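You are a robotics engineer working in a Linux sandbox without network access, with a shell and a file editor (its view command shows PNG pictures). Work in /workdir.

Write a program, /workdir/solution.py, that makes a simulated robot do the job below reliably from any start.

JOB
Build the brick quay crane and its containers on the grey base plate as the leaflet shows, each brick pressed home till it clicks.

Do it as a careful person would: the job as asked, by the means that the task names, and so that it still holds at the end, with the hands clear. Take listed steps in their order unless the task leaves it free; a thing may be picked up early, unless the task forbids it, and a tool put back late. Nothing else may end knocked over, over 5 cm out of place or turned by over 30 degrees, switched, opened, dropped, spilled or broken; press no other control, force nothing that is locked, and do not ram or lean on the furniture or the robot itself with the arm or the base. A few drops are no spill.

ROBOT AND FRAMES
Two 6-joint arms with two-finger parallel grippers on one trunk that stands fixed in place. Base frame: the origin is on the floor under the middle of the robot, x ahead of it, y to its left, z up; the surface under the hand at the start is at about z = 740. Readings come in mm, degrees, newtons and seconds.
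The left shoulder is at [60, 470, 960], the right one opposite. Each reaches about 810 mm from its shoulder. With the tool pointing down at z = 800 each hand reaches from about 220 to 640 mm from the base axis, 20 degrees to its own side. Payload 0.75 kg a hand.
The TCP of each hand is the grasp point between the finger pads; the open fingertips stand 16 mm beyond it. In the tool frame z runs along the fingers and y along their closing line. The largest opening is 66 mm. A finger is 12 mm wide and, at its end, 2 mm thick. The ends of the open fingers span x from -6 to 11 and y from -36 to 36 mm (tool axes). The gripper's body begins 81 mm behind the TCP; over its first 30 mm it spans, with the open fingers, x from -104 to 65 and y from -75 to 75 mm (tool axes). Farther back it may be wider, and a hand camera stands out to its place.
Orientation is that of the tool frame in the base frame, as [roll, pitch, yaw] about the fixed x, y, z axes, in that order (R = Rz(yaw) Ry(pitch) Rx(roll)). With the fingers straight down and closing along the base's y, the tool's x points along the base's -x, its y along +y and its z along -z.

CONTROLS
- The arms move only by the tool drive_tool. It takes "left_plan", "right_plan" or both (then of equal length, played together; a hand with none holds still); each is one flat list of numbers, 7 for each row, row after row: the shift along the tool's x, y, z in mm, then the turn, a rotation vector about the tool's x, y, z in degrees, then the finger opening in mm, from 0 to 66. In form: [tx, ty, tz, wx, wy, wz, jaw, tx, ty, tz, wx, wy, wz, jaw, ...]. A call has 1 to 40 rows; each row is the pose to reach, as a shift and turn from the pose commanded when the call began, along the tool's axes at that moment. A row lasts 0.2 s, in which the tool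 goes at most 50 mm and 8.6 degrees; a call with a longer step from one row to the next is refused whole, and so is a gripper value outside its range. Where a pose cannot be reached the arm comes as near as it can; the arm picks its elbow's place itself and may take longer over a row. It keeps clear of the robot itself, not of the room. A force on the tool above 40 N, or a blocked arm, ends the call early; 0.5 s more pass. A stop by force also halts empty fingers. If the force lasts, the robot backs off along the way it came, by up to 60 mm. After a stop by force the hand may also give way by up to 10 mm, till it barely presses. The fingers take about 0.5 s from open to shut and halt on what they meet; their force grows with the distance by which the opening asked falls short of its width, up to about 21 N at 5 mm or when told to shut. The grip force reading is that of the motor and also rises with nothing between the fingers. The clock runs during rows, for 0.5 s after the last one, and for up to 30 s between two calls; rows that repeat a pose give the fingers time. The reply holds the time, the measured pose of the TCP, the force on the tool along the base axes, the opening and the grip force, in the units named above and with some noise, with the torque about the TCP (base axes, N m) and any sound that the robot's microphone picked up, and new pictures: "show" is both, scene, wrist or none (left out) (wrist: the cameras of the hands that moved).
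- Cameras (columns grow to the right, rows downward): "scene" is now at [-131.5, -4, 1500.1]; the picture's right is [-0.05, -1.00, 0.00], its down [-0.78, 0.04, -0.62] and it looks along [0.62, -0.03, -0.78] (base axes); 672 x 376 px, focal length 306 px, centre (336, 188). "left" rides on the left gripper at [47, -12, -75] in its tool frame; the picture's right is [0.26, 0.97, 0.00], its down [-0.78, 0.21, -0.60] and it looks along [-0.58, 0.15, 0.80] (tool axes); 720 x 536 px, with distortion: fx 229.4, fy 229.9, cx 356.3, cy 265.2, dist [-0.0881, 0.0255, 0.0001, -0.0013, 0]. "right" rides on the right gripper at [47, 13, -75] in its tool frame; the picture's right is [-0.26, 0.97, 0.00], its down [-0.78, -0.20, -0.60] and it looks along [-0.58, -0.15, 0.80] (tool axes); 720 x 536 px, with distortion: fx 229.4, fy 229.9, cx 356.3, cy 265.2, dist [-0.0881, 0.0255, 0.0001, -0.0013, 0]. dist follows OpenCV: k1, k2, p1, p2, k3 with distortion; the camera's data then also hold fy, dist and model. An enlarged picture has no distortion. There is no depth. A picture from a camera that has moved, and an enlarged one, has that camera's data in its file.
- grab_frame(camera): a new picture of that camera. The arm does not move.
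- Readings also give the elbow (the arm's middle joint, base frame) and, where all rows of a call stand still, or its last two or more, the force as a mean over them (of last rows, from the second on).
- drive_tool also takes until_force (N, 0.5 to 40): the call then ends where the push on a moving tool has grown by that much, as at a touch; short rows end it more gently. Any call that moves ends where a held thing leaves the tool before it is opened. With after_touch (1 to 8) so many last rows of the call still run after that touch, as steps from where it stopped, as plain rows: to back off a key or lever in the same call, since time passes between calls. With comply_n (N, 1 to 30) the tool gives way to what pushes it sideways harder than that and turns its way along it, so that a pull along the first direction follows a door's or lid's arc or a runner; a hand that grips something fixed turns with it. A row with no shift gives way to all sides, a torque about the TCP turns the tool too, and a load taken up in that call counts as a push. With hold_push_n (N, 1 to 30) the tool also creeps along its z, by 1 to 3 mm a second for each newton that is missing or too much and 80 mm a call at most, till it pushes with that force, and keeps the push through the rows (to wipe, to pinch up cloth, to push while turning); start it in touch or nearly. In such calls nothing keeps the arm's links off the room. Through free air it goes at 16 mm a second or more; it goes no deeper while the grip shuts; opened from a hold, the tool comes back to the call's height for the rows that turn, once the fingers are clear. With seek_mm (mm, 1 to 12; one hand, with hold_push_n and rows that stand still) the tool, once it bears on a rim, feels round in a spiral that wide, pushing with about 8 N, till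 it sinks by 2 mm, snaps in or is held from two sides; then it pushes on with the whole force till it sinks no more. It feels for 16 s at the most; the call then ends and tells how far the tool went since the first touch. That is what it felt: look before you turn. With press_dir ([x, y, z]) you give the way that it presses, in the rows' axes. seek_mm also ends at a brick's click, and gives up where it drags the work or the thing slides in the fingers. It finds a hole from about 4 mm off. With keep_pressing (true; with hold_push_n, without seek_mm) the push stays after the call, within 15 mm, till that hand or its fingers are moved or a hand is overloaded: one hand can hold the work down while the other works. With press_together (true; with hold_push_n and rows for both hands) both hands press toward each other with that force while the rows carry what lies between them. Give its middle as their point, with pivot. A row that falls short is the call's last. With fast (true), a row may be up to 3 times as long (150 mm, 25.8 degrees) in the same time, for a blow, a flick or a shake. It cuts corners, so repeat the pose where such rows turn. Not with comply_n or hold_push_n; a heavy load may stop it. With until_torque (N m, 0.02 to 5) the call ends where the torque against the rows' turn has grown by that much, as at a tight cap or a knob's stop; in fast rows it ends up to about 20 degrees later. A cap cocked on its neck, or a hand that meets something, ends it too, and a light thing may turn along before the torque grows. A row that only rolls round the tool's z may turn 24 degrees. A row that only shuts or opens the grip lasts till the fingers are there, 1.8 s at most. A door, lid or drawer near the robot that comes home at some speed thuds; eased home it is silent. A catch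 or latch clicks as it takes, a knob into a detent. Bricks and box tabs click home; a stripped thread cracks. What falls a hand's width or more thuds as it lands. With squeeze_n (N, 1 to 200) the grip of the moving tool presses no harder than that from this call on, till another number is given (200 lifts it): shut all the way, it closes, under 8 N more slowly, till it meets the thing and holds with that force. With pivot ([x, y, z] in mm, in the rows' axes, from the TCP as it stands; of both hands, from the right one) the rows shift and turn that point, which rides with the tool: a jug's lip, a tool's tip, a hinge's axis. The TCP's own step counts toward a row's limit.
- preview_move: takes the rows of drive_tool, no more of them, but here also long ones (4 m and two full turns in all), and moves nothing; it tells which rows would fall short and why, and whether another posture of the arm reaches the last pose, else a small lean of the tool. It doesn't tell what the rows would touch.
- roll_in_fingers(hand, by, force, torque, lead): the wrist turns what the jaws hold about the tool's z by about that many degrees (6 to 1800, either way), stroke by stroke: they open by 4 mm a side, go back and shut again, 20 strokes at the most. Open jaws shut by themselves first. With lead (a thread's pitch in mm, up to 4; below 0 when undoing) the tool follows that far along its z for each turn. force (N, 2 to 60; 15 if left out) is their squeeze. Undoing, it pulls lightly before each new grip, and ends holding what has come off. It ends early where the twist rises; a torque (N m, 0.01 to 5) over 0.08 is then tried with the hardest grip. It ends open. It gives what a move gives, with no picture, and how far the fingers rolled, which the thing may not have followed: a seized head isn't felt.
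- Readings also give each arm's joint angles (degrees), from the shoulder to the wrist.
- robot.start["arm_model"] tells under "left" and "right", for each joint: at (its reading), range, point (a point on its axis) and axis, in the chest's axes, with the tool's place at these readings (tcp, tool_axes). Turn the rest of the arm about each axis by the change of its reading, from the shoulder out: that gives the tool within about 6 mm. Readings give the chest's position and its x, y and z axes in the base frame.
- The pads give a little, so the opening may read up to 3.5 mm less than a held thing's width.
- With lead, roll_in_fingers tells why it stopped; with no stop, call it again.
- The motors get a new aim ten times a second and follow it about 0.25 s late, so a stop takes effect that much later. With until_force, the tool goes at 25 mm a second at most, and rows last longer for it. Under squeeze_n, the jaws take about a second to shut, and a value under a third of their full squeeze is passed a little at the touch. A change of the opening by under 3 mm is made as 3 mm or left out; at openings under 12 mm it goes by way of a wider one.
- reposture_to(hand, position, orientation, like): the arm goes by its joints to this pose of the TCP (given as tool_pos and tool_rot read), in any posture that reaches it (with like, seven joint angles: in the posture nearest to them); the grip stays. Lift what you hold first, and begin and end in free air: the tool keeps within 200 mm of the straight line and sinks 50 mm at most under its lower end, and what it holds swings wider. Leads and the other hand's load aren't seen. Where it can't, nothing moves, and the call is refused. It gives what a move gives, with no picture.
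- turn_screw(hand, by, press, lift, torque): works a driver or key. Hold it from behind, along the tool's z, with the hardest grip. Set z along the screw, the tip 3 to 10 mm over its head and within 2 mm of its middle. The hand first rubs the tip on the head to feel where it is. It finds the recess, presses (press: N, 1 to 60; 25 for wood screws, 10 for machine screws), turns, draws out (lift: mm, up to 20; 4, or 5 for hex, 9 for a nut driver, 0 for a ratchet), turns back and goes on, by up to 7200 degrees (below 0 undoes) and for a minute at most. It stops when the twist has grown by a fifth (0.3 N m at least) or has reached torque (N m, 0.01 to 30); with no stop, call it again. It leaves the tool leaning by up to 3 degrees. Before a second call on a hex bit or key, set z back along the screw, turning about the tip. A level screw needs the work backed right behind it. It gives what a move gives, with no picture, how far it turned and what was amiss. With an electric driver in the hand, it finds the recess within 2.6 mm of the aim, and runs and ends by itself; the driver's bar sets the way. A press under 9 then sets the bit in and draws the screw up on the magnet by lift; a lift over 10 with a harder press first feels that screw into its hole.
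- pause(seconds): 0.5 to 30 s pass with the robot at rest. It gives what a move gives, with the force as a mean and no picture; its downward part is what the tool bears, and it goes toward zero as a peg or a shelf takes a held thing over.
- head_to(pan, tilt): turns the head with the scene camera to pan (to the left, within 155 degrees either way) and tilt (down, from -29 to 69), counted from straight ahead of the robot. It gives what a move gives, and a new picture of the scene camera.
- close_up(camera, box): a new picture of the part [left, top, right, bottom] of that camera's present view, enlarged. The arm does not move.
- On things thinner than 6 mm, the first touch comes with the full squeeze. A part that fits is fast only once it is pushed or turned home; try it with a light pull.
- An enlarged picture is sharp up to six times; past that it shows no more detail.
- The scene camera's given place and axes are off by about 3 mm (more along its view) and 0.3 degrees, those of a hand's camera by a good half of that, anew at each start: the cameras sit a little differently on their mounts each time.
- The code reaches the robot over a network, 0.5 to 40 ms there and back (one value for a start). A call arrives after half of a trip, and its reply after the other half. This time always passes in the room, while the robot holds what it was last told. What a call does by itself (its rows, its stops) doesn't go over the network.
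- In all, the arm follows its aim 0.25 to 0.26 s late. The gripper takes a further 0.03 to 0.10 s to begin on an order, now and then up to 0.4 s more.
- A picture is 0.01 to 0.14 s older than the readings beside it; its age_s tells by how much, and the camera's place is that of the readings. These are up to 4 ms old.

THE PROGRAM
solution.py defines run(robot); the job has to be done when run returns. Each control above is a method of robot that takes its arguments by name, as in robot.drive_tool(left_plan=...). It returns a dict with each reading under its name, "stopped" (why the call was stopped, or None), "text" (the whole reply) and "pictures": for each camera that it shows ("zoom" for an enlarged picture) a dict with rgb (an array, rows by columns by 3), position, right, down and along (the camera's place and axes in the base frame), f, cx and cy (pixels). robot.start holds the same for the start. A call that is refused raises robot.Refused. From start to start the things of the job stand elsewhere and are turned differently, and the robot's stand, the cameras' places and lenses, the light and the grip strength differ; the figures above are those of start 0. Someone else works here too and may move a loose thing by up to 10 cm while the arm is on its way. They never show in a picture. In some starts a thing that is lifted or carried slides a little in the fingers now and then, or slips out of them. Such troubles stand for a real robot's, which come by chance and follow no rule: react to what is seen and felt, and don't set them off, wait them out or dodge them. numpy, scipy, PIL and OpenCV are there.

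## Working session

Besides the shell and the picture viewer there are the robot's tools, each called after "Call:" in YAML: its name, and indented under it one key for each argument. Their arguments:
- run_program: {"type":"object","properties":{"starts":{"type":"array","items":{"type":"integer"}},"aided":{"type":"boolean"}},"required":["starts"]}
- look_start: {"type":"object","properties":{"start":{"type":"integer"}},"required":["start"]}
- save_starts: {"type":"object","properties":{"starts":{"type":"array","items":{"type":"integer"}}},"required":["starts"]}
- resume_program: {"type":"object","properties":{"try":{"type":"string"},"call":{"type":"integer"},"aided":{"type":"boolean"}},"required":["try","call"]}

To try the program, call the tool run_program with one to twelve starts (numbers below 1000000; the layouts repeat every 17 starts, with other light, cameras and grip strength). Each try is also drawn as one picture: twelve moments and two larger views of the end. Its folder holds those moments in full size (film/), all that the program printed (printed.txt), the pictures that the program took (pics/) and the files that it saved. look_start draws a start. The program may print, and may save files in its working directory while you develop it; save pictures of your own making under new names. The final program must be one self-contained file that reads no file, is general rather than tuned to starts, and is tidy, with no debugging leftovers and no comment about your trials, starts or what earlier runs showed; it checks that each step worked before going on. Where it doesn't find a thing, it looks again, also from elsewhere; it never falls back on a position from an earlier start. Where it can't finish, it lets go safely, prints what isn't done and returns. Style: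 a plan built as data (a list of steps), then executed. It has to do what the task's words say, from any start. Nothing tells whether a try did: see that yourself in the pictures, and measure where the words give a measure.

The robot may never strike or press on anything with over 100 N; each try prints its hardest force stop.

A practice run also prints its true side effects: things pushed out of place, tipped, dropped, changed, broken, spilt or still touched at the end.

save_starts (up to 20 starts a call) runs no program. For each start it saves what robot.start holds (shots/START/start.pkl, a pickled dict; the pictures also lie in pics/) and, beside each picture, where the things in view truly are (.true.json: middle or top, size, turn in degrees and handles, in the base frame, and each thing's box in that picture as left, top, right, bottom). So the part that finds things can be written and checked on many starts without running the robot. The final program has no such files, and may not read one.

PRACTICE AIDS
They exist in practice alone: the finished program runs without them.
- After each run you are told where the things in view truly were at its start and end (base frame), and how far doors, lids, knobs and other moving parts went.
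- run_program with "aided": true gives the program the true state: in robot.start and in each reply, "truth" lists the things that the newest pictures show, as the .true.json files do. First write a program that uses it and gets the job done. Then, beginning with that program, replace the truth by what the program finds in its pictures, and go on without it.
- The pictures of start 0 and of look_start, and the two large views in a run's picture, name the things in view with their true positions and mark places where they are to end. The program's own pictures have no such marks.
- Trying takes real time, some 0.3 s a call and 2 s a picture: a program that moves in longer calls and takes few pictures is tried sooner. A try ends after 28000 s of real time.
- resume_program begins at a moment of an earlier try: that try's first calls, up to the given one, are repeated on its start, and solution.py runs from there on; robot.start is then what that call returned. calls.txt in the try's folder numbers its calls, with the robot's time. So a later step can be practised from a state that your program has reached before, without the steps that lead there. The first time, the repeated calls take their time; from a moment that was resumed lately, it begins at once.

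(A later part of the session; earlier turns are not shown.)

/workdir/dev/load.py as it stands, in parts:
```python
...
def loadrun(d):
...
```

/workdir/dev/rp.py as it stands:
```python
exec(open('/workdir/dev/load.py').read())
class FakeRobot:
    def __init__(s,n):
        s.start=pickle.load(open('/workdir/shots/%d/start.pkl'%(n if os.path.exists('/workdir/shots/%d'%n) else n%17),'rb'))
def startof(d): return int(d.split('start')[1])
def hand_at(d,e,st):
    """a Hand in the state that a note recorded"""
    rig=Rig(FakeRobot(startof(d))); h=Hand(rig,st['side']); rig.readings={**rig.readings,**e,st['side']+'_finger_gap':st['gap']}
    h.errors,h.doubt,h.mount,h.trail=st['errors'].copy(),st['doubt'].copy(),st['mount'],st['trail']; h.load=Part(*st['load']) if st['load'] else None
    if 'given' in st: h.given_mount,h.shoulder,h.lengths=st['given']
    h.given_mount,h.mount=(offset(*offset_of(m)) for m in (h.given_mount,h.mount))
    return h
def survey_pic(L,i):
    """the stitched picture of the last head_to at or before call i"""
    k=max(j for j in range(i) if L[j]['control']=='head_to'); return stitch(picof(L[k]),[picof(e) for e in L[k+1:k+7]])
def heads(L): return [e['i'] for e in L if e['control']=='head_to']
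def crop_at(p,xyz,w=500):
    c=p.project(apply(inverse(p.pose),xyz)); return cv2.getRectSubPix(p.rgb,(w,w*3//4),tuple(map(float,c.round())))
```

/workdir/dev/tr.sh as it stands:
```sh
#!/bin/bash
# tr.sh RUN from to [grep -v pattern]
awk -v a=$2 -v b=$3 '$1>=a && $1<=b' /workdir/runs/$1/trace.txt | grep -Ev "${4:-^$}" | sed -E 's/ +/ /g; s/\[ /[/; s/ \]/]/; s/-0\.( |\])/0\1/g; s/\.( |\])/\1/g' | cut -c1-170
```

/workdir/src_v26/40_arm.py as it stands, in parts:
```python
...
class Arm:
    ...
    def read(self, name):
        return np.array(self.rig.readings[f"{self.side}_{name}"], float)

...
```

Call:
run_program:
  starts: [0,1,2,3,5,6,8,12]
  aided: true

```text
start 0: the program ran to its end; ended at 2108 s after 890 calls; force stops 3, the hardest at 46 N; side effects: none; picture: runs/027_start0/film.png
truly, at the start (base frame, mm): grey base plate middle [414.0, -85.0, 745.0], turned 83.0 degrees; red two-by-four brick middle [579.0, -135.0, 752.0], turned -77.0 degrees; blue two-by-four brick middle [482.0, -277.0, 752.0], turned 54.0 degrees; black round brick middle [531.0, -177.0, 752.0], turned 23.0 degrees; black two-by-two brick middle [655.0, 137.0, 752.0], turned -104.0 degrees; black two-by-two brick middle [471.0, -374.0, 752.0], turned 148.0 degrees; green two-by-four brick middle [392.0, 388.0, 752.0], turned 113.0 degrees; white two-by-three brick middle [362.0, 62.0, 752.0], turned 87.0 degrees; yellow two-by-two brick middle [498.0, 221.0, 752.0], turned -7.0 degrees; yellow two-by-two brick middle [316.0, -56.0, 752.0], turned -11.0 degrees; yellow two-by-two brick middle [570.0, -225.0, 752.0], turned -77.0 degrees; yellow two-by-two brick middle [366.0, -236.0, 752.0], turned 3.0 degrees; yellow two-by-ten building plate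 middle [374.0, 222.0, 745.0], turned -21.0 degrees; blue two-by-two brick middle [302.0, -243.0, 752.0], turned 19.0 degrees; red two-by-two brick middle [405.0, 141.0, 752.0], turned -156.0 degrees; clear blue two-by-two brick middle [561.0, -309.0, 752.0], turned -47.0 degrees
truly, at the end (base frame, mm): grey base plate middle [420.0, -78.0, 745.0], turned 84.0 degrees; red two-by-four brick middle [394.0, -27.0, 758.0], turned 84.0 degrees; blue two-by-four brick middle [383.0, -122.0, 758.0], turned -96.0 degrees; black round brick middle [434.0, -169.0, 758.0], turned -49.0 degrees; black two-by-two brick middle [449.0, -114.0, 758.0], turned -6.0 degrees; black two-by-two brick middle [459.0, -18.0, 758.0], turned 174.0 degrees; green two-by-four brick middle [392.0, -43.0, 777.0], turned -96.0 degrees; white two-by-three brick middle [384.0, -115.0, 777.0], turned 84.0 degrees; yellow two-by-two brick middle [498.0, 221.0, 752.0], turned -7.0 degrees; yellow two-by-two brick middle [436.0, -42.0, 765.0], turned 140.0 degrees; yellow two-by-two brick middle [570.0, -225.0, 752.0], turned -77.0 degrees; yellow two-by-two brick middle [366.0, -236.0, 752.0], turned 3.0 degrees; yellow two-by-ten building plate middle [374.0, 222.0, 745.0], turned -21.0 degrees; blue two-by-two brick middle [302.0, -243.0, 752.0], turned 19.0 degrees; red two-by-two brick middle [405.0, 141.0, 752.0], turned -156.0 degrees; clear blue two-by-two brick middle [569.0, -305.0, 752.0], turned -46.0 degrees
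DROP 3 black 2x2
panel 3, black 2x2: dropped
panel 3, black 2x2: the black 2x2 is not where it was
panel 3, black 2x2: the right arm was stopped in row 13 (right hand): the force on the tool passed its limit at 40 N (the readings are from after the stop); the commanded pose is now the measured one
panel 3, black 2x2: the right arm was stopped in row 13 (right hand): the force on the tool passed its limit at 40 N (the readings are from after the stop); the commanded pose is now the measured one
DROP 4 black 2x2
panel 3, black 2x2: dropped
panel 3, black 2x2: the left arm was stopped in row 9 (left hand): the force on the tool passed its limit at 46 N (the readings are from after the stop); the commanded pose is now the measured one
panel 3, black 2x2: no black 2x2 is to be seen
DROP 7 yellow 2x2
panel 5, yellow 2x2: dropped
panel 5, yellow 2x2: the yellow 2x2 is not where it was
solution.py:2058: RuntimeWarning: invalid value encountered in arcsin
  g=k.grasp; return 'lean %.0f roll %.0f twist %.0f open %d cost %.1f'%(np.degrees(np.arctan2(g[2,0],-g[2,2])),np.degrees(np.arcsin(g[2,1])),np.degrees(np.arctan(-g[0,1]/g[1,1])),k.opening,k.cost)
panel 5, yellow 2x2: the yellow 2x2 is not where it was
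panel 5, yellow 2x2: the yellow 2x2 is not where it was
panel 5, yellow 2x2: the yellow 2x2 is not where it was
panel 5, yellow 2x2: the yellow 2x2 is not where it was
panel 5, yellow 2x2: the yellow 2x2 is not where it was
not done: yellow 2x2 (panel 5), yellow 2x2 (panel 5), yellow 2x2 (panel 6), yellow 2x2 (panel 6), yellow beam (panel 7), blue 2x2 (panel 8), red 2x2 (panel 8), clear 2x2 (panel 8), white roof (panel 9), blue slope (panel 9), black drum (panel 10), orange lamp (panel 10)
built 7 heard {'click': 7, 'pop': 0, 'thud': 0} calls 890 {'taps': 49, 'pics': 528, 'surveys': 15, 'pushes': 0, 'picks': 33} real 3786

start 1: the program ran to its end; ended at 1328 s after 610 calls; force stops 0; side effects: none; picture: runs/027_start1/film.png
truly, at the start (base frame, mm): grey base plate middle [401.0, -73.0, 745.0], turned 90.0 degrees; red two-by-four brick middle [297.0, -269.0, 752.0], turned 80.0 degrees; blue two-by-four brick middle [441.0, -257.0, 752.0], turned -90.0 degrees; black round brick middle [547.0, 134.0, 752.0], turned -115.0 degrees; black two-by-two brick middle [431.0, 241.0, 752.0], turned -169.0 degrees; black two-by-two brick middle [485.0, 21.0, 752.0], turned -167.0 degrees; green two-by-four brick middle [335.0, 189.0, 752.0], turned 85.0 degrees; white two-by-three brick middle [308.0, 59.0, 752.0], turned -93.0 degrees; yellow two-by-two brick middle [641.0, 120.0, 752.0], turned 15.0 degrees; yellow two-by-two brick middle [530.0, -345.0, 752.0], turned -17.0 degrees; yellow two-by-two brick middle [378.0, -324.0, 752.0], turned 31.0 degrees; yellow two-by-two brick middle [314.0, -80.0, 752.0], turned 6.0 degrees; yellow two-by-ten building plate middle [534.0, -81.0, 745.0], turned 134.0 degrees; blue two-by-two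 brick middle [506.0, -220.0, 752.0], turned -14.0 degrees; red two-by-two brick middle [498.0, 160.0, 752.0], turned -108.0 degrees; clear blue two-by-two brick middle [376.0, -205.0, 752.0], turned -69.0 degrees
truly, at the end (base frame, mm): grey base plate middle [406.0, -68.0, 745.0], turned 91.0 degrees; red two-by-four brick middle [373.0, -20.0, 758.0], turned -89.0 degrees; blue two-by-four brick middle [374.0, -116.0, 758.0], turned -89.0 degrees; black round brick middle [431.0, -155.0, 758.0], turned -111.0 degrees; black two-by-two brick middle [438.0, -99.0, 758.0], turned -179.0 degrees; black two-by-two brick middle [436.0, -3.0, 758.0], turned -179.0 degrees; green two-by-four brick middle [373.0, -36.0, 777.0], turned -89.0 degrees; white two-by-three brick middle [374.0, -108.0, 777.0], turned -89.0 degrees; yellow two-by-two brick middle [439.0, -95.0, 801.0], turned -89.0 degrees; yellow two-by-two brick middle [436.0, -3.0, 797.0], turned 1.0 degrees; yellow two-by-two brick middle [438.0, -99.0, 777.0], turned -179.0 degrees; yellow two-by-two brick middle [436.0, -3.0, 777.0], turned 91.0 degrees; yellow two-by-ten building plate middle [534.0, -81.0, 745.0], turned 134.0 degrees; blue two-by-two brick middle [514.0, -219.0, 752.0], turned 0.0 degrees; red two-by-two brick middle [498.0, 160.0, 752.0], turned -108.0 degrees; clear blue two-by-two brick middle [375.0, -214.0, 752.0], turned -79.0 degrees
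DROP 1 blue 2x4
panel 2, blue 2x4: dropped
DROP 8 yellow 2x2
panel 5, yellow 2x2: dropped
DROP 9 yellow 2x2
panel 6, yellow 2x2: dropped
DROP 10 yellow 2x2
panel 6, yellow 2x2: dropped
panel 6, yellow 2x2: the yellow 2x2 is not where it was
panel 6, yellow 2x2: the yellow 2x2 is not where it was
panel 6, yellow 2x2: the yellow 2x2 is not where it was
panel 6, yellow 2x2: the fingers did not get hold of the yellow 2x2
panel 6, yellow 2x2: the yellow 2x2 is not where it was
panel 6, yellow 2x2: the yellow 2x2 is not where it was
not done: yellow 2x2 (panel 6), yellow beam (panel 7), blue 2x2 (panel 8), red 2x2 (panel 8), clear 2x2 (panel 8), white roof (panel 9), blue slope (panel 9), black drum (panel 10), orange lamp (panel 10)
built 10 heard {'click': 10, 'pop': 0, 'thud': 0} calls 610 {'taps': 58, 'pics': 286, 'surveys': 11, 'pushes': 0, 'picks': 30} real 2487

start 2: the program ran to its end; ended at 726 s after 326 calls; force stops 0; side effects: none; picture: runs/027_start2/film.png
truly, at the start (base frame, mm): grey base plate middle [418.0, -75.0, 745.0], turned 86.0 degrees; red two-by-four brick middle [531.0, -79.0, 752.0], turned 104.0 degrees; blue two-by-four brick middle [530.0, -309.0, 752.0], turned -93.0 degrees; black round brick middle [343.0, 62.0, 752.0], turned 38.0 degrees; black two-by-two brick middle [306.0, -8.0, 752.0], turned -138.0 degrees; black two-by-two brick middle [328.0, -186.0, 752.0], turned -174.0 degrees; green two-by-four brick middle [362.0, 368.0, 752.0], turned 14.0 degrees; white two-by-three brick middle [576.0, 95.0, 752.0], turned -155.0 degrees; yellow two-by-two brick middle [384.0, -211.0, 752.0], turned 151.0 degrees; yellow two-by-two brick middle [551.0, -190.0, 752.0], turned 169.0 degrees; yellow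 two-by-two brick middle [442.0, -285.0, 752.0], turned -33.0 degrees; yellow two-by-two brick middle [393.0, -378.0, 752.0], turned 51.0 degrees; yellow two-by-ten building plate middle [495.0, 184.0, 745.0], turned -94.0 degrees; blue two-by-two brick middle [585.0, -280.0, 752.0], turned 138.0 degrees; red two-by-two brick middle [403.0, 275.0, 752.0], turned -30.0 degrees; clear blue two-by-two brick middle [473.0, -407.0, 752.0], turned 106.0 degrees
truly, at the end (base frame, mm): grey base plate middle [418.0, -75.0, 745.0], turned 86.0 degrees; red two-by-four brick middle [390.0, -25.0, 758.0], turned 86.0 degrees; blue two-by-four brick middle [382.0, -121.0, 758.0], turned 86.0 degrees; black round brick middle [386.0, -70.0, 756.0], turned 104.0 degrees; black two-by-two brick middle [306.0, -8.0, 752.0], turned -138.0 degrees; black two-by-two brick middle [328.0, -186.0, 752.0], turned -174.0 degrees; green two-by-four brick middle [364.0, 363.0, 752.0], turned 20.0 degrees; white two-by-three brick middle [576.0, 95.0, 752.0], turned -155.0 degrees; yellow two-by-two brick middle [384.0, -211.0, 752.0], turned 151.0 degrees; yellow two-by-two brick middle [551.0, -190.0, 752.0], turned 169.0 degrees; yellow two-by-two brick middle [442.0, -285.0, 752.0], turned -33.0 degrees; yellow two-by-two brick middle [393.0, -378.0, 752.0], turned 51.0 degrees; yellow two-by-ten building plate middle [495.0, 184.0, 745.0], turned -94.0 degrees; blue two-by-two brick middle [585.0, -280.0, 752.0], turned 138.0 degrees; red two-by-two brick middle [403.0, 275.0, 752.0], turned -30.0 degrees; clear blue two-by-two brick middle [473.0, -407.0, 752.0], turned 106.0 degrees
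DROP 2 black bollard
panel 2, black bollard: dropped
panel 2, black bollard: the fingers did not get hold of the black bollard
panel 2, black bollard: the left arm cannot reach that far
panel 2, black bollard: the left arm cannot reach that far
panel 2, black bollard: the left arm cannot reach that far
panel 2, black bollard: the left arm cannot reach that far
panel 2, black bollard: the left arm cannot reach that far
not done: black bollard (panel 2), black 2x2 (panel 3), black 2x2 (panel 3), green 2x4 (panel 4), white 2x3 (panel 4), yellow 2x2 (panel 5), yellow 2x2 (panel 5), yellow 2x2 (panel 6), yellow 2x2 (panel 6), yellow beam (panel 7), blue 2x2 (panel 8), red 2x2 (panel 8), clear 2x2 (panel 8), white roof (panel 9), blue slope (panel 9), black drum (panel 10), orange lamp (panel 10)
built 2 heard {'click': 2, 'pop': 0, 'thud': 0} calls 326 {'taps': 9, 'pics': 201, 'surveys': 8, 'pushes': 0, 'picks': 10} real 1584

start 3: the program ran to its end; ended at 2119 s after 979 calls; force stops 0; side effects: none; picture: runs/027_start3/film.png
truly, at the start (base frame, mm): grey base plate middle [405.0, -143.0, 745.0], turned 90.0 degrees; red two-by-four brick middle [520.0, -290.0, 752.0], turned 83.0 degrees; blue two-by-four brick middle [308.0, -212.0, 752.0], turned -76.0 degrees; black round brick middle [554.0, -181.0, 752.0], turned 3.0 degrees; black two-by-two brick middle [567.0, -123.0, 752.0], turned 176.0 degrees; black two-by-two brick middle [489.0, -122.0, 752.0], turned 2.0 degrees; green two-by-four brick middle [327.0, 234.0, 752.0], turned 45.0 degrees; white two-by-three brick middle [286.0, 53.0, 752.0], turned 90.0 degrees; yellow two-by-two brick middle [572.0, 133.0, 752.0], turned 29.0 degrees; yellow two-by-two brick middle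 [360.0, -317.0, 752.0], turned 36.0 degrees; yellow two-by-two brick middle [300.0, -82.0, 752.0], turned 47.0 degrees; yellow two-by-two brick middle [390.0, -455.0, 752.0], turned 38.0 degrees; yellow two-by-ten building plate middle [401.0, 54.0, 745.0], turned 160.0 degrees; blue two-by-two brick middle [437.0, -353.0, 752.0], turned -89.0 degrees; red two-by-two brick middle [526.0, 75.0, 752.0], turned -154.0 degrees; clear blue two-by-two brick middle [511.0, -205.0, 752.0], turned -86.0 degrees
truly, at the end (base frame, mm): grey base plate middle [456.0, -147.0, 745.0], turned 66.0 degrees; red two-by-four brick middle [447.0, -90.0, 758.0], turned -114.0 degrees; blue two-by-four brick middle [407.0, -177.0, 758.0], turned 66.0 degrees; black round brick middle [441.0, -237.0, 758.0], turned 160.0 degrees; black two-by-two brick middle [472.0, -189.0, 758.0], turned -24.0 degrees; black two-by-two brick middle [511.0, -102.0, 758.0], turned 66.0 degrees; green two-by-four brick middle [440.0, -104.0, 777.0], turned -114.0 degrees; white two-by-three brick middle [410.0, -170.0, 777.0], turned -114.0 degrees; yellow two-by-two brick middle [472.0, -189.0, 797.0], turned 66.0 degrees; yellow two-by-two brick middle [472.0, -189.0, 777.0], turned -114.0 degrees; yellow two-by-two brick middle [511.0, -102.0, 777.0], turned 156.0 degrees; yellow two-by-two brick middle [511.0, -102.0, 796.0], turned -114.0 degrees; yellow two-by-ten building plate middle [485.0, -160.0, 809.0], turned 66.0 degrees; blue two-by-two brick middle [511.0, -102.0, 822.0], turned 66.0 degrees; red two-by-two brick middle [492.0, -146.0, 822.0], turned -24.0 degrees; clear blue two-by-two brick middle [472.0, -189.0, 822.0], turned -24.0 degrees
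panel 2, red 2x4: the red 2x4 is not where it was
DROP 2 black bollard
panel 2, black bollard: dropped
DROP 3 black 2x2
panel 3, black 2x2: dropped
DROP 10 yellow 2x2
panel 6, yellow 2x2: dropped
panel 7, yellow beam: the yellow beam sits badly in the fingers
DROP 14 clear 2x2
panel 8, clear 2x2: dropped
DROP 17 black drum
panel 10, black drum: dropped
panel 10, black drum: the right arm fell short
panel 10, black drum: the left arm fell short
panel 10, black drum: the base plate is not to be seen
panel 10, black drum: the base plate is not to be seen
panel 10, black drum: the base plate is not to be seen
panel 10, black drum: the base plate is not to be seen
not done: black drum (panel 10), orange lamp (panel 10)
built 17 heard {'click': 17, 'pop': 0, 'thud': 1} calls 979 {'taps': 105, 'pics': 493, 'surveys': 14, 'pushes': 1, 'picks': 42} real 4311

start 5: the program ran to its end; ended at 1655 s after 843 calls; force stops 0; side effects: none; picture: runs/027_start5/film.png
truly, at the start (base frame, mm): grey base plate middle [401.0, -73.0, 745.0], turned 90.0 degrees; red two-by-four brick middle [324.0, -278.0, 752.0], turned -8.0 degrees; blue two-by-four brick middle [481.0, -237.0, 752.0], turned -120.0 degrees; black round brick middle [440.0, 50.0, 752.0], turned -157.0 degrees; black two-by-two brick middle [651.0, 132.0, 752.0], turned 34.0 degrees; black two-by-two brick middle [514.0, 76.0, 752.0], turned -50.0 degrees; green two-by-four brick middle [311.0, 74.0, 752.0], turned 82.0 degrees; white two-by-three brick middle [310.0, 342.0, 752.0], turned -83.0 degrees; yellow two-by-two brick middle [539.0, -87.0, 752.0], turned -56.0 degrees; yellow two-by-two brick middle [543.0, -315.0, 752.0], turned 43.0 degrees; yellow two-by-two brick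 middle [306.0, -1.0, 752.0], turned 145.0 degrees; yellow two-by-two brick middle [528.0, -159.0, 752.0], turned -107.0 degrees; yellow two-by-ten building plate middle [411.0, 192.0, 745.0], turned 73.0 degrees; blue two-by-two brick middle [291.0, -92.0, 752.0], turned -115.0 degrees; red two-by-two brick middle [561.0, 153.0, 752.0], turned -11.0 degrees; clear blue two-by-two brick middle [379.0, -212.0, 752.0], turned 133.0 degrees
truly, at the end (base frame, mm): grey base plate middle [398.0, -77.0, 745.0], turned 89.0 degrees; red two-by-four brick middle [367.0, -29.0, 758.0], turned 89.0 degrees; blue two-by-four brick middle [366.0, -125.0, 758.0], turned 89.0 degrees; black round brick middle [421.0, -165.0, 758.0], turned -139.0 degrees; black two-by-two brick middle [430.0, -109.0, 758.0], turned 179.0 degrees; black two-by-two brick middle [431.0, -14.0, 758.0], turned 179.0 degrees; green two-by-four brick middle [367.0, -45.0, 777.0], turned -91.0 degrees; white two-by-three brick middle [366.0, -117.0, 777.0], turned -91.0 degrees; yellow two-by-two brick middle [430.0, -109.0, 797.0], turned 89.0 degrees; yellow two-by-two brick middle [431.0, -14.0, 797.0], turned 179.0 degrees; yellow two-by-two brick middle [431.0, -14.0, 777.0], turned -91.0 degrees; yellow two-by-two brick middle [430.0, -109.0, 777.0], turned 89.0 degrees; yellow two-by-ten building plate middle [430.0, -77.0, 809.0], turned -91.0 degrees; blue two-by-two brick middle [431.0, -13.0, 822.0], turned 179.0 degrees; red two-by-two brick middle [430.0, -61.0, 822.0], turned -1.0 degrees; clear blue two-by-two brick middle [430.0, -109.0, 822.0], turned -1.0 degrees
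DROP 3 black 2x2
panel 3, black 2x2: dropped
DROP 5 green 2x4
panel 4, green 2x4: dropped
DROP 9 yellow 2x2
panel 6, yellow 2x2: dropped
DROP 10 yellow 2x2
panel 6, yellow 2x2: dropped
DROP 16 blue slope
panel 9, blue slope: dropped
built 19 heard {'click': 20, 'pop': 1, 'thud': 1} calls 843 {'taps': 105, 'pics': 350, 'surveys': 7, 'pushes': 2, 'picks': 37} real 2921

start 6: the program ran to its end; ended at 1727 s after 884 calls; force stops 3, the hardest at 40 N; side effects: crane is still touched; picture: runs/027_start6/film.png
truly, at the start (base frame, mm): grey base plate middle [344.0, -135.0, 745.0], turned 102.0 degrees; red two-by-four brick middle [523.0, -236.0, 752.0], turned -42.0 degrees; blue two-by-four brick middle [482.0, -320.0, 752.0], turned 120.0 degrees; black round brick middle [514.0, -42.0, 752.0], turned -27.0 degrees; black two-by-two brick middle [375.0, 79.0, 752.0], turned 80.0 degrees; black two-by-two brick middle [552.0, -466.0, 752.0], turned 156.0 degrees; green two-by-four brick middle [323.0, 281.0, 752.0], turned 58.0 degrees; white two-by-three brick middle [414.0, 22.0, 752.0], turned -176.0 degrees; yellow two-by-two brick middle [579.0, 187.0, 752.0], turned -64.0 degrees; yellow two-by-two brick middle [310.0, -281.0, 752.0], turned -23.0 degrees; yellow two-by-two brick middle [302.0, -370.0, 752.0], turned 102.0 degrees; yellow two-by-two brick middle [382.0, -324.0, 752.0], turned -121.0 degrees; yellow two-by-ten building plate middle [452.0, 152.0, 745.0], turned -105.0 degrees; blue two-by-two brick middle [324.0, -446.0, 752.0], turned -1.0 degrees; red two-by-two brick middle [522.0, 147.0, 752.0], turned -77.0 degrees; clear blue two-by-two brick middle [503.0, -126.0, 752.0], turned -163.0 degrees
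truly, at the end (base frame, mm): grey base plate middle [362.0, -111.0, 745.0], turned 96.0 degrees; red two-by-four brick middle [326.0, -66.0, 758.0], turned -84.0 degrees; blue two-by-four brick middle [335.0, -162.0, 758.0], turned -84.0 degrees; black round brick middle [395.0, -196.0, 758.0], turned 50.0 degrees; black two-by-two brick middle [398.0, -140.0, 758.0], turned -174.0 degrees; black two-by-two brick middle [388.0, -44.0, 758.0], turned 96.0 degrees; green two-by-four brick middle [327.0, -82.0, 777.0], turned -84.0 degrees; white two-by-three brick middle [334.0, -154.0, 777.0], turned -85.0 degrees; yellow two-by-two brick middle [399.0, -140.0, 797.0], turned -84.0 degrees; yellow two-by-two brick middle [388.0, -44.0, 777.0], turned -174.0 degrees; yellow two-by-two brick middle [388.0, -44.0, 797.0], turned -174.0 degrees; yellow two-by-two brick middle [398.0, -140.0, 778.0], turned -174.0 degrees; yellow two-by-ten building plate middle [396.0, -108.0, 810.0], turned -84.0 degrees; blue two-by-two brick middle [389.0, -44.0, 822.0], turned 96.0 degrees; red two-by-two brick middle [394.0, -92.0, 822.0], turned 6.0 degrees; clear blue two-by-two brick middle [399.0, -139.0, 823.0], turned 96.0 degrees
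DROP 0 red 2x4
panel 2, red 2x4: dropped
DROP 3 black 2x2
panel 3, black 2x2: dropped
DROP 4 black 2x2
panel 3, black 2x2: dropped
DROP 8 yellow 2x2
panel 5, yellow 2x2: dropped
DROP 15 white roof
panel 9, white roof: dropped
panel 9, white roof: the base plate is not where it was
panel 9, white roof: the right arm was stopped in row 1 (right hand): the force on the tool passed its limit at 40 N (the readings are from after the stop); the commanded pose is now the measured one
panel 9, white roof: the white roof is not where it was
panel 9, white roof: the right arm was stopped in row 1 (right hand): the force on the tool passed its limit at 40 N (the readings are from after the stop); the commanded pose is now the measured one
panel 9, white roof: the white roof is not where it was
panel 9, white roof: the right arm was stopped in row 1 (right hand): the force on the tool passed its limit at 40 N (the readings are from after the stop); the commanded pose is now the measured one
not done: white roof (panel 9), blue slope (panel 9), black drum (panel 10), orange lamp (panel 10)
built 15 heard {'click': 15, 'pop': 1, 'thud': 1} calls 884 {'taps': 91, 'pics': 413, 'surveys': 12, 'pushes': 2, 'picks': 35} real 3036

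start 8: the program ran to its end; ended at 2966 s after 854 calls; force stops 3, the hardest at 59 N; side effects: none; picture: runs/027_start8/film.png
truly, at the start (base frame, mm): grey base plate middle [447.0, -117.0, 745.0], turned 91.0 degrees; red two-by-four brick middle [502.0, -313.0, 752.0], turned -117.0 degrees; blue two-by-four brick middle [556.0, -165.0, 752.0], turned 11.0 degrees; black round brick middle [379.0, 8.0, 752.0], turned 18.0 degrees; black two-by-two brick middle [402.0, 285.0, 752.0], turned -153.0 degrees; black two-by-two brick middle [350.0, -443.0, 752.0], turned 165.0 degrees; green two-by-four brick middle [470.0, 168.0, 752.0], turned -80.0 degrees; white two-by-three brick middle [639.0, 121.0, 752.0], turned 170.0 degrees; yellow two-by-two brick middle [623.0, 188.0, 752.0], turned -118.0 degrees; yellow two-by-two brick middle [440.0, -461.0, 752.0], turned -36.0 degrees; yellow two-by-two brick middle [357.0, -138.0, 752.0], turned -117.0 degrees; yellow two-by-two brick middle [353.0, -373.0, 752.0], turned 90.0 degrees; yellow two-by-ten building plate middle [578.0, 35.0, 745.0], turned -10.0 degrees; blue two-by-two brick middle [425.0, -289.0, 752.0], turned 140.0 degrees; red two-by-two brick middle [424.0, 52.0, 752.0], turned -11.0 degrees; clear blue two-by-two brick middle [615.0, -313.0, 752.0], turned 76.0 degrees
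truly, at the end (base frame, mm): grey base plate middle [446.0, -121.0, 745.0], turned 91.0 degrees; red two-by-four brick middle [412.0, -73.0, 758.0], turned 91.0 degrees; blue two-by-four brick middle [415.0, -169.0, 758.0], turned 91.0 degrees; black round brick middle [471.0, -208.0, 758.0], turned -118.0 degrees; black two-by-two brick middle [478.0, -152.0, 758.0], turned -179.0 degrees; black two-by-two brick middle [476.0, -56.0, 758.0], turned 1.0 degrees; green two-by-four brick middle [413.0, -89.0, 777.0], turned 91.0 degrees; white two-by-three brick middle [386.0, -147.0, 769.0], turned 144.0 degrees; yellow two-by-two brick middle [623.0, 188.0, 752.0], turned -118.0 degrees; yellow two-by-two brick middle [440.0, -461.0, 752.0], turned -36.0 degrees; yellow two-by-two brick middle [350.0, -136.0, 752.0], turned -117.0 degrees; yellow two-by-two brick middle [353.0, -373.0, 752.0], turned 90.0 degrees; yellow two-by-ten building plate middle [578.0, 35.0, 745.0], turned -10.0 degrees; blue two-by-two brick middle [425.0, -289.0, 752.0], turned 140.0 degrees; red two-by-two brick middle [424.0, 52.0, 752.0], turned -11.0 degrees; clear blue two-by-two brick middle [615.0, -313.0, 752.0], turned 76.0 degrees
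DROP 0 red 2x4
panel 2, red 2x4: dropped
DROP 2 black bollard
panel 2, black bollard: dropped
panel 2, black bollard: the fingers do not get down beside the black bollard
DROP 5 green 2x4
panel 4, green 2x4: dropped
DROP 6 white 2x3
panel 4, white 2x3: dropped
panel 4, white 2x3: no white 2x3 is to be seen
panel 4, white 2x3: the left arm was stopped in row 12 (left hand): the force on the tool passed its limit at 46 N (the readings are from after the stop); the commanded pose is now the measured one
panel 4, white 2x3: the left arm was stopped in row 4 (left hand): the force on the tool passed its limit at 59 N (the readings are from after the stop); the commanded pose is now the measured one
panel 4, white 2x3: the left arm was stopped in row 18 (left hand): the force on the tool passed its limit at 40 N (the readings are from after the stop); the commanded pose is now the measured one
panel 4, white 2x3: the left arm was stopped in row 11 (left hand): the arm was blocked (hand on something outside); the commanded pose is now the measured one
panel 4, white 2x3: the left arm was stopped in row 5 (left hand): the arm was blocked (hand on something outside); the commanded pose is now the measured one
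not done: white 2x3 (panel 4), yellow 2x2 (panel 5), yellow 2x2 (panel 5), yellow 2x2 (panel 6), yellow 2x2 (panel 6), yellow beam (panel 7), blue 2x2 (panel 8), red 2x2 (panel 8), clear 2x2 (panel 8), white roof (panel 9), blue slope (panel 9), black drum (panel 10), orange lamp (panel 10)
built 6 heard {'click': 6, 'pop': 0, 'thud': 0} calls 854 {'taps': 59, 'pics': 481, 'surveys': 11, 'pushes': 0, 'picks': 27} real 5556

start 12: the program ran to its end; ended at 1793 s after 991 calls; force stops 0; side effects: none; picture: runs/027_start12/film.png
truly, at the start (base frame, mm): grey base plate middle [395.0, -67.0, 745.0], turned 86.0 degrees; red two-by-four brick middle [449.0, -298.0, 752.0], turned -149.0 degrees; blue two-by-four brick middle [338.0, -243.0, 752.0], turned 94.0 degrees; black round brick middle [295.0, 193.0, 752.0], turned 139.0 degrees; black two-by-two brick middle [409.0, 67.0, 752.0], turned 2.0 degrees; black two-by-two brick middle [472.0, -232.0, 752.0], turned 170.0 degrees; green two-by-four brick middle [613.0, 159.0, 752.0], turned -2.0 degrees; white two-by-three brick middle [500.0, -23.0, 752.0], turned -72.0 degrees; yellow two-by-two brick middle [539.0, 84.0, 752.0], turned 132.0 degrees; yellow two-by-two brick middle [296.0, -111.0, 752.0], turned -148.0 degrees; yellow two-by-two brick middle [354.0, -368.0, 752.0], turned 30.0 degrees; yellow two-by-two brick middle [290.0, -395.0, 752.0], turned -143.0 degrees; yellow two-by-ten building plate middle [361.0, 118.0, 745.0], turned 178.0 degrees; blue two-by-two brick middle [271.0, -211.0, 752.0], turned 168.0 degrees; red two-by-two brick middle [488.0, 163.0, 752.0], turned 146.0 degrees; clear blue two-by-two brick middle [496.0, -100.0, 752.0], turned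 -52.0 degrees
truly, at the end (base frame, mm): 
DROP 1 blue 2x4
panel 2, blue 2x4: dropped
DROP 2 black bollard
panel 2, black bollard: dropped
panel 2, black bollard: the black bollard does not go onto its studs
panel 2, black bollard: the black bollard does not go onto its studs
panel 2, black bollard: the black bollard is not where it was
panel 2, black bollard: no good way is found for the black bollard
panel 2, black bollard: no good way is found for the black bollard
panel 2, black bollard: the black bollard does not go onto its studs
not done: black bollard (panel 2), black 2x2 (panel 3), black 2x2 (panel 3), green 2x4 (panel 4), white 2x3 (panel 4), yellow 2x2 (panel 5), yellow 2x2 (panel 5), yellow 2x2 (panel 6), yellow 2x2 (panel 6), yellow beam (panel 7), blue 2x2 (panel 8), red 2x2 (panel 8), clear 2x2 (panel 8), white roof (panel 9), blue slope (panel 9), black drum (panel 10), orange lamp (panel 10)
built 2 heard {'click': 2, 'pop': 0, 'thud': 0} calls 991 {'taps': 158, 'pics': 466, 'surveys': 9, 'pushes': 0, 'picks': 29} real 3285
```

```bash
cd /workdir; cat dev/see.py; grep -n -E "DROP|!!!!|search|inspected [TF]|pick|put " runs/027_start0/trace.txt | sed -E 's/ +/ /g' | cut -d: -f2- | cut -c1-130 | sed -n 5,75p
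```

```text
# see.py RUN call... : draws the logged fits
exec(open('/workdir/dev/rp.py').read())
CROP=False
def view(d,L,i,gain=1,marks=True):
    e=L[i-1]; N=e['notes']; p=picof(e)
    if 'load' in N:
        h=hand_at(d,e,N['load']); it=[(shape_of(h.load.name),inverse(h.mount)@N['found'],[h.fingers()]),(*h.fingers(),())]
    elif 'locate' in N:
        st=N['locate']; h=hand_at(d,e,st); sh=shape_of(st['shape'][0],tuple(Step(*x) for x in st['shape'][1])) if 'shape' in st else shape_of('base plate',tuple(PLAN[:st['built']]))
        it=[(sh,inverse(h.camera(p,N.get('after')))@N['found'],h.screens())]
    else: it=[]
    if gain!=1: p.rgb=np.uint8(255*(p.rgb/255.)**(1/gain))
    if CROP:
        a=draw(p,it[:1],3,crop=1.5); e=visible_edges(p,*it[0]); px=(p.project(apply(it[0][1],e[:,:3]))+.5)*3-.5; c=(px.min(0)+px.max(0))/2
        return np.hstack([a,cv2.getRectSubPix(draw(p,[],3),a.shape[:2],(float(int(c[0])),float(int(c[1]))))])
    return draw(p,it if marks else [],1,dot=1)
if __name__=='__main__':
    ims=[]; lab=[]; gain=1; marks=True; size=(600,450); cols=3
    for a in sys.argv[1:]:
        if 'start' in a: d=a; L=loadrun(d)
        elif a[0]=='g': gain=float(a[1:])
        elif a[0]=='x': CROP=True; size=(600,300)
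        elif a[0]=='m': marks=not marks
        elif a[0]=='s': size=(int(a[1:]),int(a[1:])*3//4)
        elif a[0]=='c': cols=int(a[1:])
        else: ims.append(view(d,L,int(a),gain,marks)); lab.append(d+' '+a)
    mont(ims,min(cols,len(ims)),size=size,labels=lab)
 57 pick right blue 2x4 [ 489.1 -280.2 54.3] lean 0 roll 0 twist -0 open 48 cost 0.0
 80 pick right black bollard [ 537.6 -179.4 -8.8] lean 0 roll 0 twist -0 open 32 cost 0.0
 103 pick right black 2x2 [ 477.4 -378.2 57.9] lean -6 roll 0 twist -0 open 48 cost 0.4
 114 DROP black 2x2 [460. -30.3 788.8]
 114 !!!! build dropped
 138 search [] missing ['black 2x2']
 142 inspected False [469.2 5.5 763.4] tilt 148.59
 142 pick right black 2x2 [469.2 5.5 66.8] lean -145 roll 0 twist -0 open 46 cost 11.6
 144 !!!! pick the black 2x2 is not where it was
 168 search [] missing ['black 2x2']
 180 inspected False [470.8 23.7 753.7] tilt 68.89
 180 pick right black 2x2 [470.8 23.7 -99.7] lean 40 roll -0 twist -0 open 46 cost 2.6
 197 put [319.7 143.4 89.9]
 197 search ['black 2x2'] missing []
 211 inspected False [319.4 145.2 763.2] tilt 179.94
 211 pick right black 2x2 [319.4 145.2 -0. ] lean -145 roll 0 twist 90 open 46 cost 7.9
 229 put [ 410.3 -347.2 -135.2]
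 229 search ['black 2x2'] missing []
 233 inspected False [ 413.5 -347.7 753.7] tilt 94.60
 233 pick right black 2x2 [ 413.5 -347.7 -1.9] lean -50 roll 0 twist -0 open 46 cost 3.8
 237 !!!! descend the right arm was stopped in row 13 (right hand): the force on the tool passed its limit at 40 N (the readings a
 248 search ['black 2x2'] missing []
 251 inspected False [ 412.4 -347.7 755.7] tilt 89.89
 251 pick right black 2x2 [ 412.4 -347.7 124.3] lean 45 roll -0 twist -0 open 46 cost 6.0
 263 !!!! descend the right arm was stopped in row 13 (right hand): the force on the tool passed its limit at 40 N (the readings a
 279 put [ 420.4 -339.2 0.2]
 279 search [] missing []
 288 pick right black 2x2 [ 420.4 -339.2 0.2] lean 6 roll 0 twist -0 open 48 cost 0.7
 310 pick left black 2x2 [662.6 136.2 165.8] lean 36 roll 0 twist -0 open 48 cost 4.0
 333 put [ 300.2 -142.2 89.8]
 333 pick right black 2x2 [ 300.2 -142.2 89.8] lean 0 roll 0 twist -0 open 48 cost 0.0
 346 DROP black 2x2 [ 427.8 -125.4 797.7]
 346 !!!! build dropped
 370 search [] missing ['black 2x2']
 418 inspected False [514.5 438.7 769.3] tilt 90.17
 418 pick left black 2x2 [514.5 438.7 3.5] lean -105 roll 0 twist -0 open 46 cost 40.3
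 420 !!!! pick the left arm was stopped in row 9 (left hand): the force on the tool passed its limit at 46 N (the readings are fro
 445 search [] missing ['black 2x2']
 506 !!!! build no black 2x2 is to be seen
 529 search [] missing ['black 2x2']
 548 inspected False [ 428.6 -125.9 750.3] tilt 0.21
 548 pick right black 2x2 [ 428.6 -125.9 5.8] lean 0 roll 0 twist -0 open 46 cost 2.5
 561 put [ 420.6 -338.3 -0.2]
 561 search ['black 2x2'] missing []
 564 inspected True [ 421.5 -338.5 740. ] tilt 0.00
 564 pick right black 2x2 [ 421.5 -338.5 0.5] lean 0 roll 0 twist -0 open 48 cost 0.0
 584 pick left green 2x4 [397.7 387.4 113.2] lean 12 roll 0 twist -0 open 48 cost 0.9
 613 pick right white 2x3 [367.6 60.2 -93.1] lean 12 roll 0 twist -0 open 48 cost 0.9
 637 pick right yellow 2x2 [321.7 -58.5 169.4] lean -6 roll 0 twist -0 open 48 cost 0.3
 647 DROP yellow 2x2 [408.3 -36.4 821.9]
 647 !!!! build dropped
 671 search [] missing ['yellow 2x2']
 674 inspected False [425.7 -60.3 765.7] tilt 89.92
 674 pick right yellow 2x2 [425.7 -60.3 44.9] lean 18 roll -90 twist -32 open 37 cost 10.4
 677 !!!! pick the yellow 2x2 is not where it was
 701 search [] missing ['yellow 2x2']
 713 inspected False [426.9 -60.7 765.6] tilt 90.05
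 713 pick right yellow 2x2 [ 426.9 -60.7 -160.1] lean -75 roll nan twist -0 open 37 cost 10.3
 715 pick right yellow 2x2 [ 424.4 -66.8 -135.7] lean -65 roll 90 twist -0 open 37 cost 8.9
 717 pick right yellow 2x2 [ 428.5 -61.6 -139. ] lean -80 roll 90 twist -0 open 37 cost 10.7
 719 !!!! pick the yellow 2x2 is not where it was
 742 search [] missing ['yellow 2x2']
 745 inspected False [427.2 -60.7 761.6] tilt 90.77
 745 pick right yellow 2x2 [427.2 -60.7 -66.8] lean -50 roll 90 twist -0 open 37 cost 12.6
 747 pick right yellow 2x2 [ 424.8 -67.2 -156.2] lean -55 roll 90 twist -0 open 37 cost 9.7
 749 pick right yellow 2x2 [ 422.4 -81.8 -130.5] lean 90 roll -90 twist 0 open 37 cost 9.5
 752 !!!! pick the yellow 2x2 is not where it was
 776 search [] missing ['yellow 2x2']
 788 inspected False [426.7 -60.3 765.6] tilt 90.16
 788 pick right yellow 2x2 [ 426.7 -60.3 -151.6] lean -55 roll 90 twist -0 open 37 cost 11.5
 790 pick right yellow 2x2 [ 438.2 -52.5 -162.1] lean -90 roll 0 twist -0 open 46 cost 11.4
```

```bash
cd /workdir && dev/tr.sh 027_start0 138 144; dev/tr.sh 027_start0 168 211 "leads|inspect |calib" | cut -c1-110; dev/tr.sh 027_start0 233 263 "leads|inspect |calib|>>" | cut -c1-110; python3 dev/see.py g1.6 s480 c4 027_start0 142 144 180 182 193 211 235 418 674 677 715 717
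```

```text
 138 survey plate [417.5 -88.9 -97.8] loose 15 built 3
 138 search [] missing ['black 2x2']
 138 inspect black 2x2 [417.5 -88.9]
 140 leads 5
 141 make_out 0.55 207 [470.1 6.9 759.2] tilt 149.36 levels 2
 142 make_out 0.55 200 [469.2 5.5 763.4] tilt 148.59 levels 2
 142 inspected False [469.2 5.5 763.4] tilt 148.59
 142 == STEP 3 black 2x2 t=289
 142 pick right black 2x2 [469.2 5.5 66.8] lean -145 roll 0 twist -0 open 46 cost 11.6
 144 stray 0.29 227 [12.1 -3.4 -0.4 -0.2 -0.3 -3.9]
 144 !!!! pick the black 2x2 is not where it was
 168 survey plate [417.5 -88.7 -97.8] loose 15 built 3
 168 search [] missing ['black 2x2']
 176 locate 0.66 2478 [0.5 0.4 0.1 0.1 0.1 0.1]
 176 locate 0.80 139 [-1.2 -0.1 0.1 0 -0.1 0]
 176 locate 0.73 214 [-0.1 0.3 -0.1 -0.1 0 0.1]
 176 locate 0.00 0 [0 0 0 0 0 0]
 176 locate 0.60 229 [0 0.2 -0.1 0 0 0.1]
 176 locate 0.70 164 [-0.4 0.4 0 0 0 -0.1]
 176 locate 0.00 0 [0 0 0 0 0 0]
 176 locate 0.71 259 [-0.1 -0.5 0 0 0 0]
 176 locate 0.63 115 [0.6 -0.4 -0.1 0.1 0 -2.9]
 176 locate 0.58 2365 [-0.1 0.9 -0.3 0.1 0.1 0]
 176 locate 0.65 338 [-0.7 -0.3 0.1 -0.1 -0.1 0]
 176 locate 0.59 243 [0.5 -0.1 -0.3 0 -0.1 0.5]
 176 locate 0.51 259 [0.1 2.9 -0.3 0 -0.1 -0.4]
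 176 locate 0.65 256 [-1.2 1.8 -0.1 0.1 -0.1 -0.3]
 176 locate 0.00 0 [0 0 0 0 0 0]
 176 locate 0.00 0 [0 0 0 0 0 0]
 180 make_out 0.52 250 [470.8 23.7 753.7] tilt 68.89 levels 2
 180 inspected False [470.8 23.7 753.7] tilt 68.89
 180 == STEP 3 black 2x2 t=403
 180 pick right black 2x2 [470.8 23.7 -99.7] lean 40 roll -0 twist -0 open 46 cost 2.6
 182 stray 0.55 224 [-0.7 -0.4 -0.2 -0.1 -0.5 -0.4]
 183 descend miss [-0.6 -2.3 -1.1] Fz 4.20
 184 stray 0.53 229 [0 0.2 -0.2 1.1 -0.6 -0.1]
 185 descend miss [1 0.4 -0.2] Fz 3.40
 186 stray 0.54 229 [-0.3 -0.1 0.6 -0.5 0.2 0.1]
 187 grip 31.00
 189 load 0.47 228 [-0.2 0 0.3 -0.3 -0.1 -0.2] gap 31.00 over -0.9
 189 put_down right
 192 load 0.41 228 [0.1 0 -0.1 -0.1 -0.2 -0.1] gap 31.00 over -0.9
 193 descend miss [-1 2.4 4.1] Fz 7.50
 194 descend miss [-0.8 2.8 4.1] Fz 7.60
 195 descend miss [-0.3 3.4 4.2] Fz 8.70
 197 put [319.7 143.4 89.9]
 197 search ['black 2x2'] missing []
 207 locate 0.85 401 [-0.4 0.5 0.5 0 0 0]
 207 locate 0.00 0 [0 0 0 0 0 0]
 207 locate 0.82 859 [-0.4 0.4 0.3 0 0.2 0.2]
 207 locate 0.80 259 [-0.1 -0.4 0.1 0 0 0.3]
 207 locate 0.92 30 [-0.1 -0.6 0 0 0 0.9]
 207 locate 0.83 255 [-0.6 0 0 0 0 -0.1]
 207 locate 0.00 0 [0 0 0 0 0 0]
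 207 locate 0.79 114 [0.2 0.4 -0.1 0 0 6.9]
 207 locate 0.92 345 [0 0.1 0 -0.1 0 0]
 207 locate 0.86 200 [0.7 0.1 -0.2 0 0 0.1]
 207 locate 0.88 259 [0 -0.1 -0.2 -0.1 -0.1 0.2]
 207 locate 0.77 2440 [-0.4 0 -0.2 0 0.1 -0.1]
 207 locate 0.90 204 [-0.4 0.2 -0.1 0 0 0]
 207 locate 0.00 0 [0 0 0 0 0 0]
 207 locate 0.75 259 [-0.1 0.1 0 0.1 -0.2 0]
 207 locate 0.90 774 [-0.2 -0.1 0.6 -0.1 0.2 0.2]
 207 locate 0.87 189 [-0.4 0.3 0.1 0 -0.1 -0.1]
 207 locate 0.84 339 [0.3 0.1 -0.1 0 0 -0.1]
 207 locate 0.83 234 [0 0.5 0.1 -0.1 0 -0.2]
 211 make_out 0.93 191 [319.4 145.2 763.2] tilt 179.94 levels 1
 211 inspected False [319.4 145.2 763.2] tilt 179.94
 211 pick right black 2x2 [319.4 145.2 0] lean -145 roll 0 twist 90 open 46 cost 7.9
 233 make_out 0.72 94 [413.5 -347.7 753.7] tilt 94.60 levels 1
 233 inspected False [413.5 -347.7 753.7] tilt 94.60
 233 pick right black 2x2 [413.5 -347.7 -1.9] lean -50 roll 0 twist -0 open 46 cost 3.8
 236 stray 0.65 81 [-1.2 0.1 0.2 -0.2 3.2 -1.1]
 237 !!!! descend the right arm was stopped in row 13 (right hand): the force on the tool passed its limit at 
 248 survey plate [417.5 -88.8 -97.8] loose 16 built 3
 248 search ['black 2x2'] missing []
 251 make_out 0.70 89 [412.4 -347.7 755.7] tilt 89.89 levels 1
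 251 inspected False [412.4 -347.7 755.7] tilt 89.89
 251 == STEP 3 black 2x2 t=609
 251 pick right black 2x2 [412.4 -347.7 124.3] lean 45 roll -0 twist -0 open 46 cost 6.0
 253 stray 0.83 249 [0.5 1.2 0.3 0.4 0.4 0.4]
 254 descend miss [2.4 3 0.3] Fz 4.70
 255 stray 0.77 259 [-0.4 -0.5 0 -0.1 0.1 -0.2]
 256 descend miss [0.6 0.8 0] Fz 5.10
 257 stray 0.76 229 [-0.2 0.4 0 -0.2 0 -0.1]
 258 grip 31.00
 260 load 0.68 226 [-0.3 -0.1 0.2 -0.3 0 0.3] gap 31.00 over -2.2
 260 put_down right
 262 load 0.68 226 [0 0 0 0.1 0.1 0] gap 31.00 over -1.9
 263 !!!! descend the right arm was stopped in row 13 (right hand): the force on the tool passed its limit at Traceback (most recent call last):
  File "/workdir/dev/see.py", line 26, in <module>
    else: ims.append(view(d,L,int(a),gain,marks)); lab.append(d+' '+a)
                     ~~~~^^^^^^^^^^^^^^^^^^^^^^^
  File "/workdir/dev/see.py", line 5, in view
    e=L[i-1]; N=e['notes']; p=picof(e)
                              ~~~~~^^^
  File "<string>", line 31, in picof
KeyError: 'cam'
```

View /tmp/a.png

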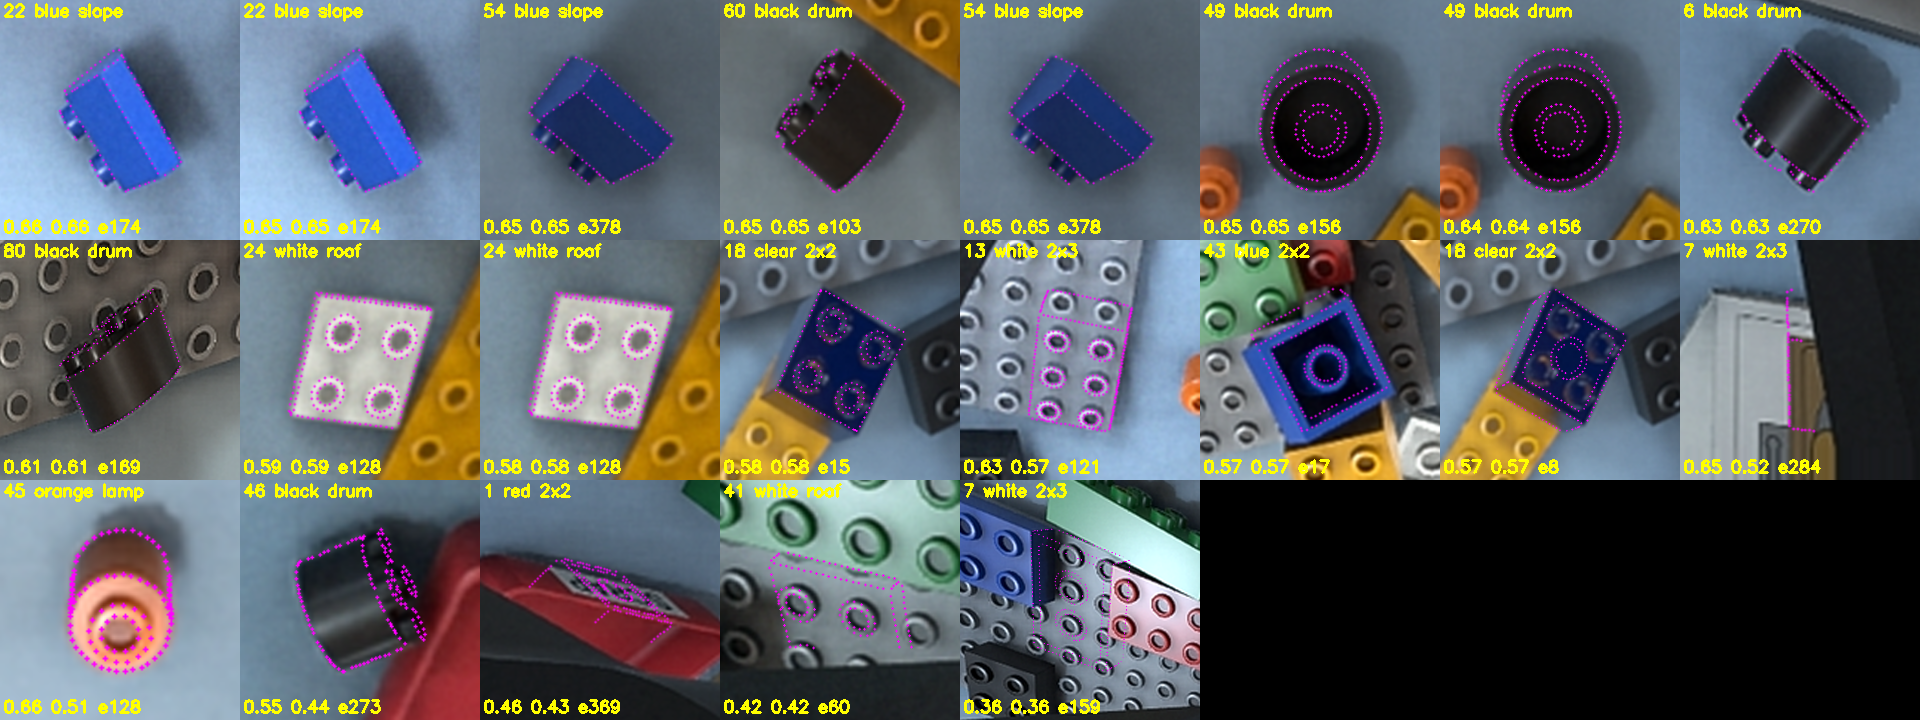

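```bash
cd /workdir && rm /tmp/a.png; python3 dev/see.py g1.6 s480 c4 027_start0 142 144 180 182 192 236 262 418 674 677 715 717; python3 - <<'EOF'
exec(open('/workdir/dev/rp.py').read())
L=loadrun('027_start0')
for i in (236,237,253,254,262,263,420): 
    e=L[i-1]; s='left' if i==420 else 'right'; print(i,e['control'],e.get(s+'_tool_pos'),e.get(s+'_wrist_force'),e.get(s+'_joint angles'))
EOF
```

```text
236 close_up None None None
237 drive_tool [405.2, -318.6, 784.4] [2.8, 3.6, 0.5] [47.2, 30.4, 0.0, 125.7, -77.5, 50.5, -22.8]
253 close_up None None None
254 drive_tool [394.2, -332.5, 763.7] [-4.6, -6.3, 4.7] [45.1, 32.5, 0.0, 123.7, -67.7, 48.9, 147.0]
262 close_up None None None
263 drive_tool [409.1, -332.8, 763.2] [5.9, 2.9, -2.3] [19.3, 52.9, 0.0, 75.2, 4.2, 95.1, 3.4]
420 drive_tool [499.1, 434.1, 869.5] [6.4, 0.4, 4.0] [-1.3, 21.9, 0.0, 98.8, 15.9, 56.6, -96.2]
```

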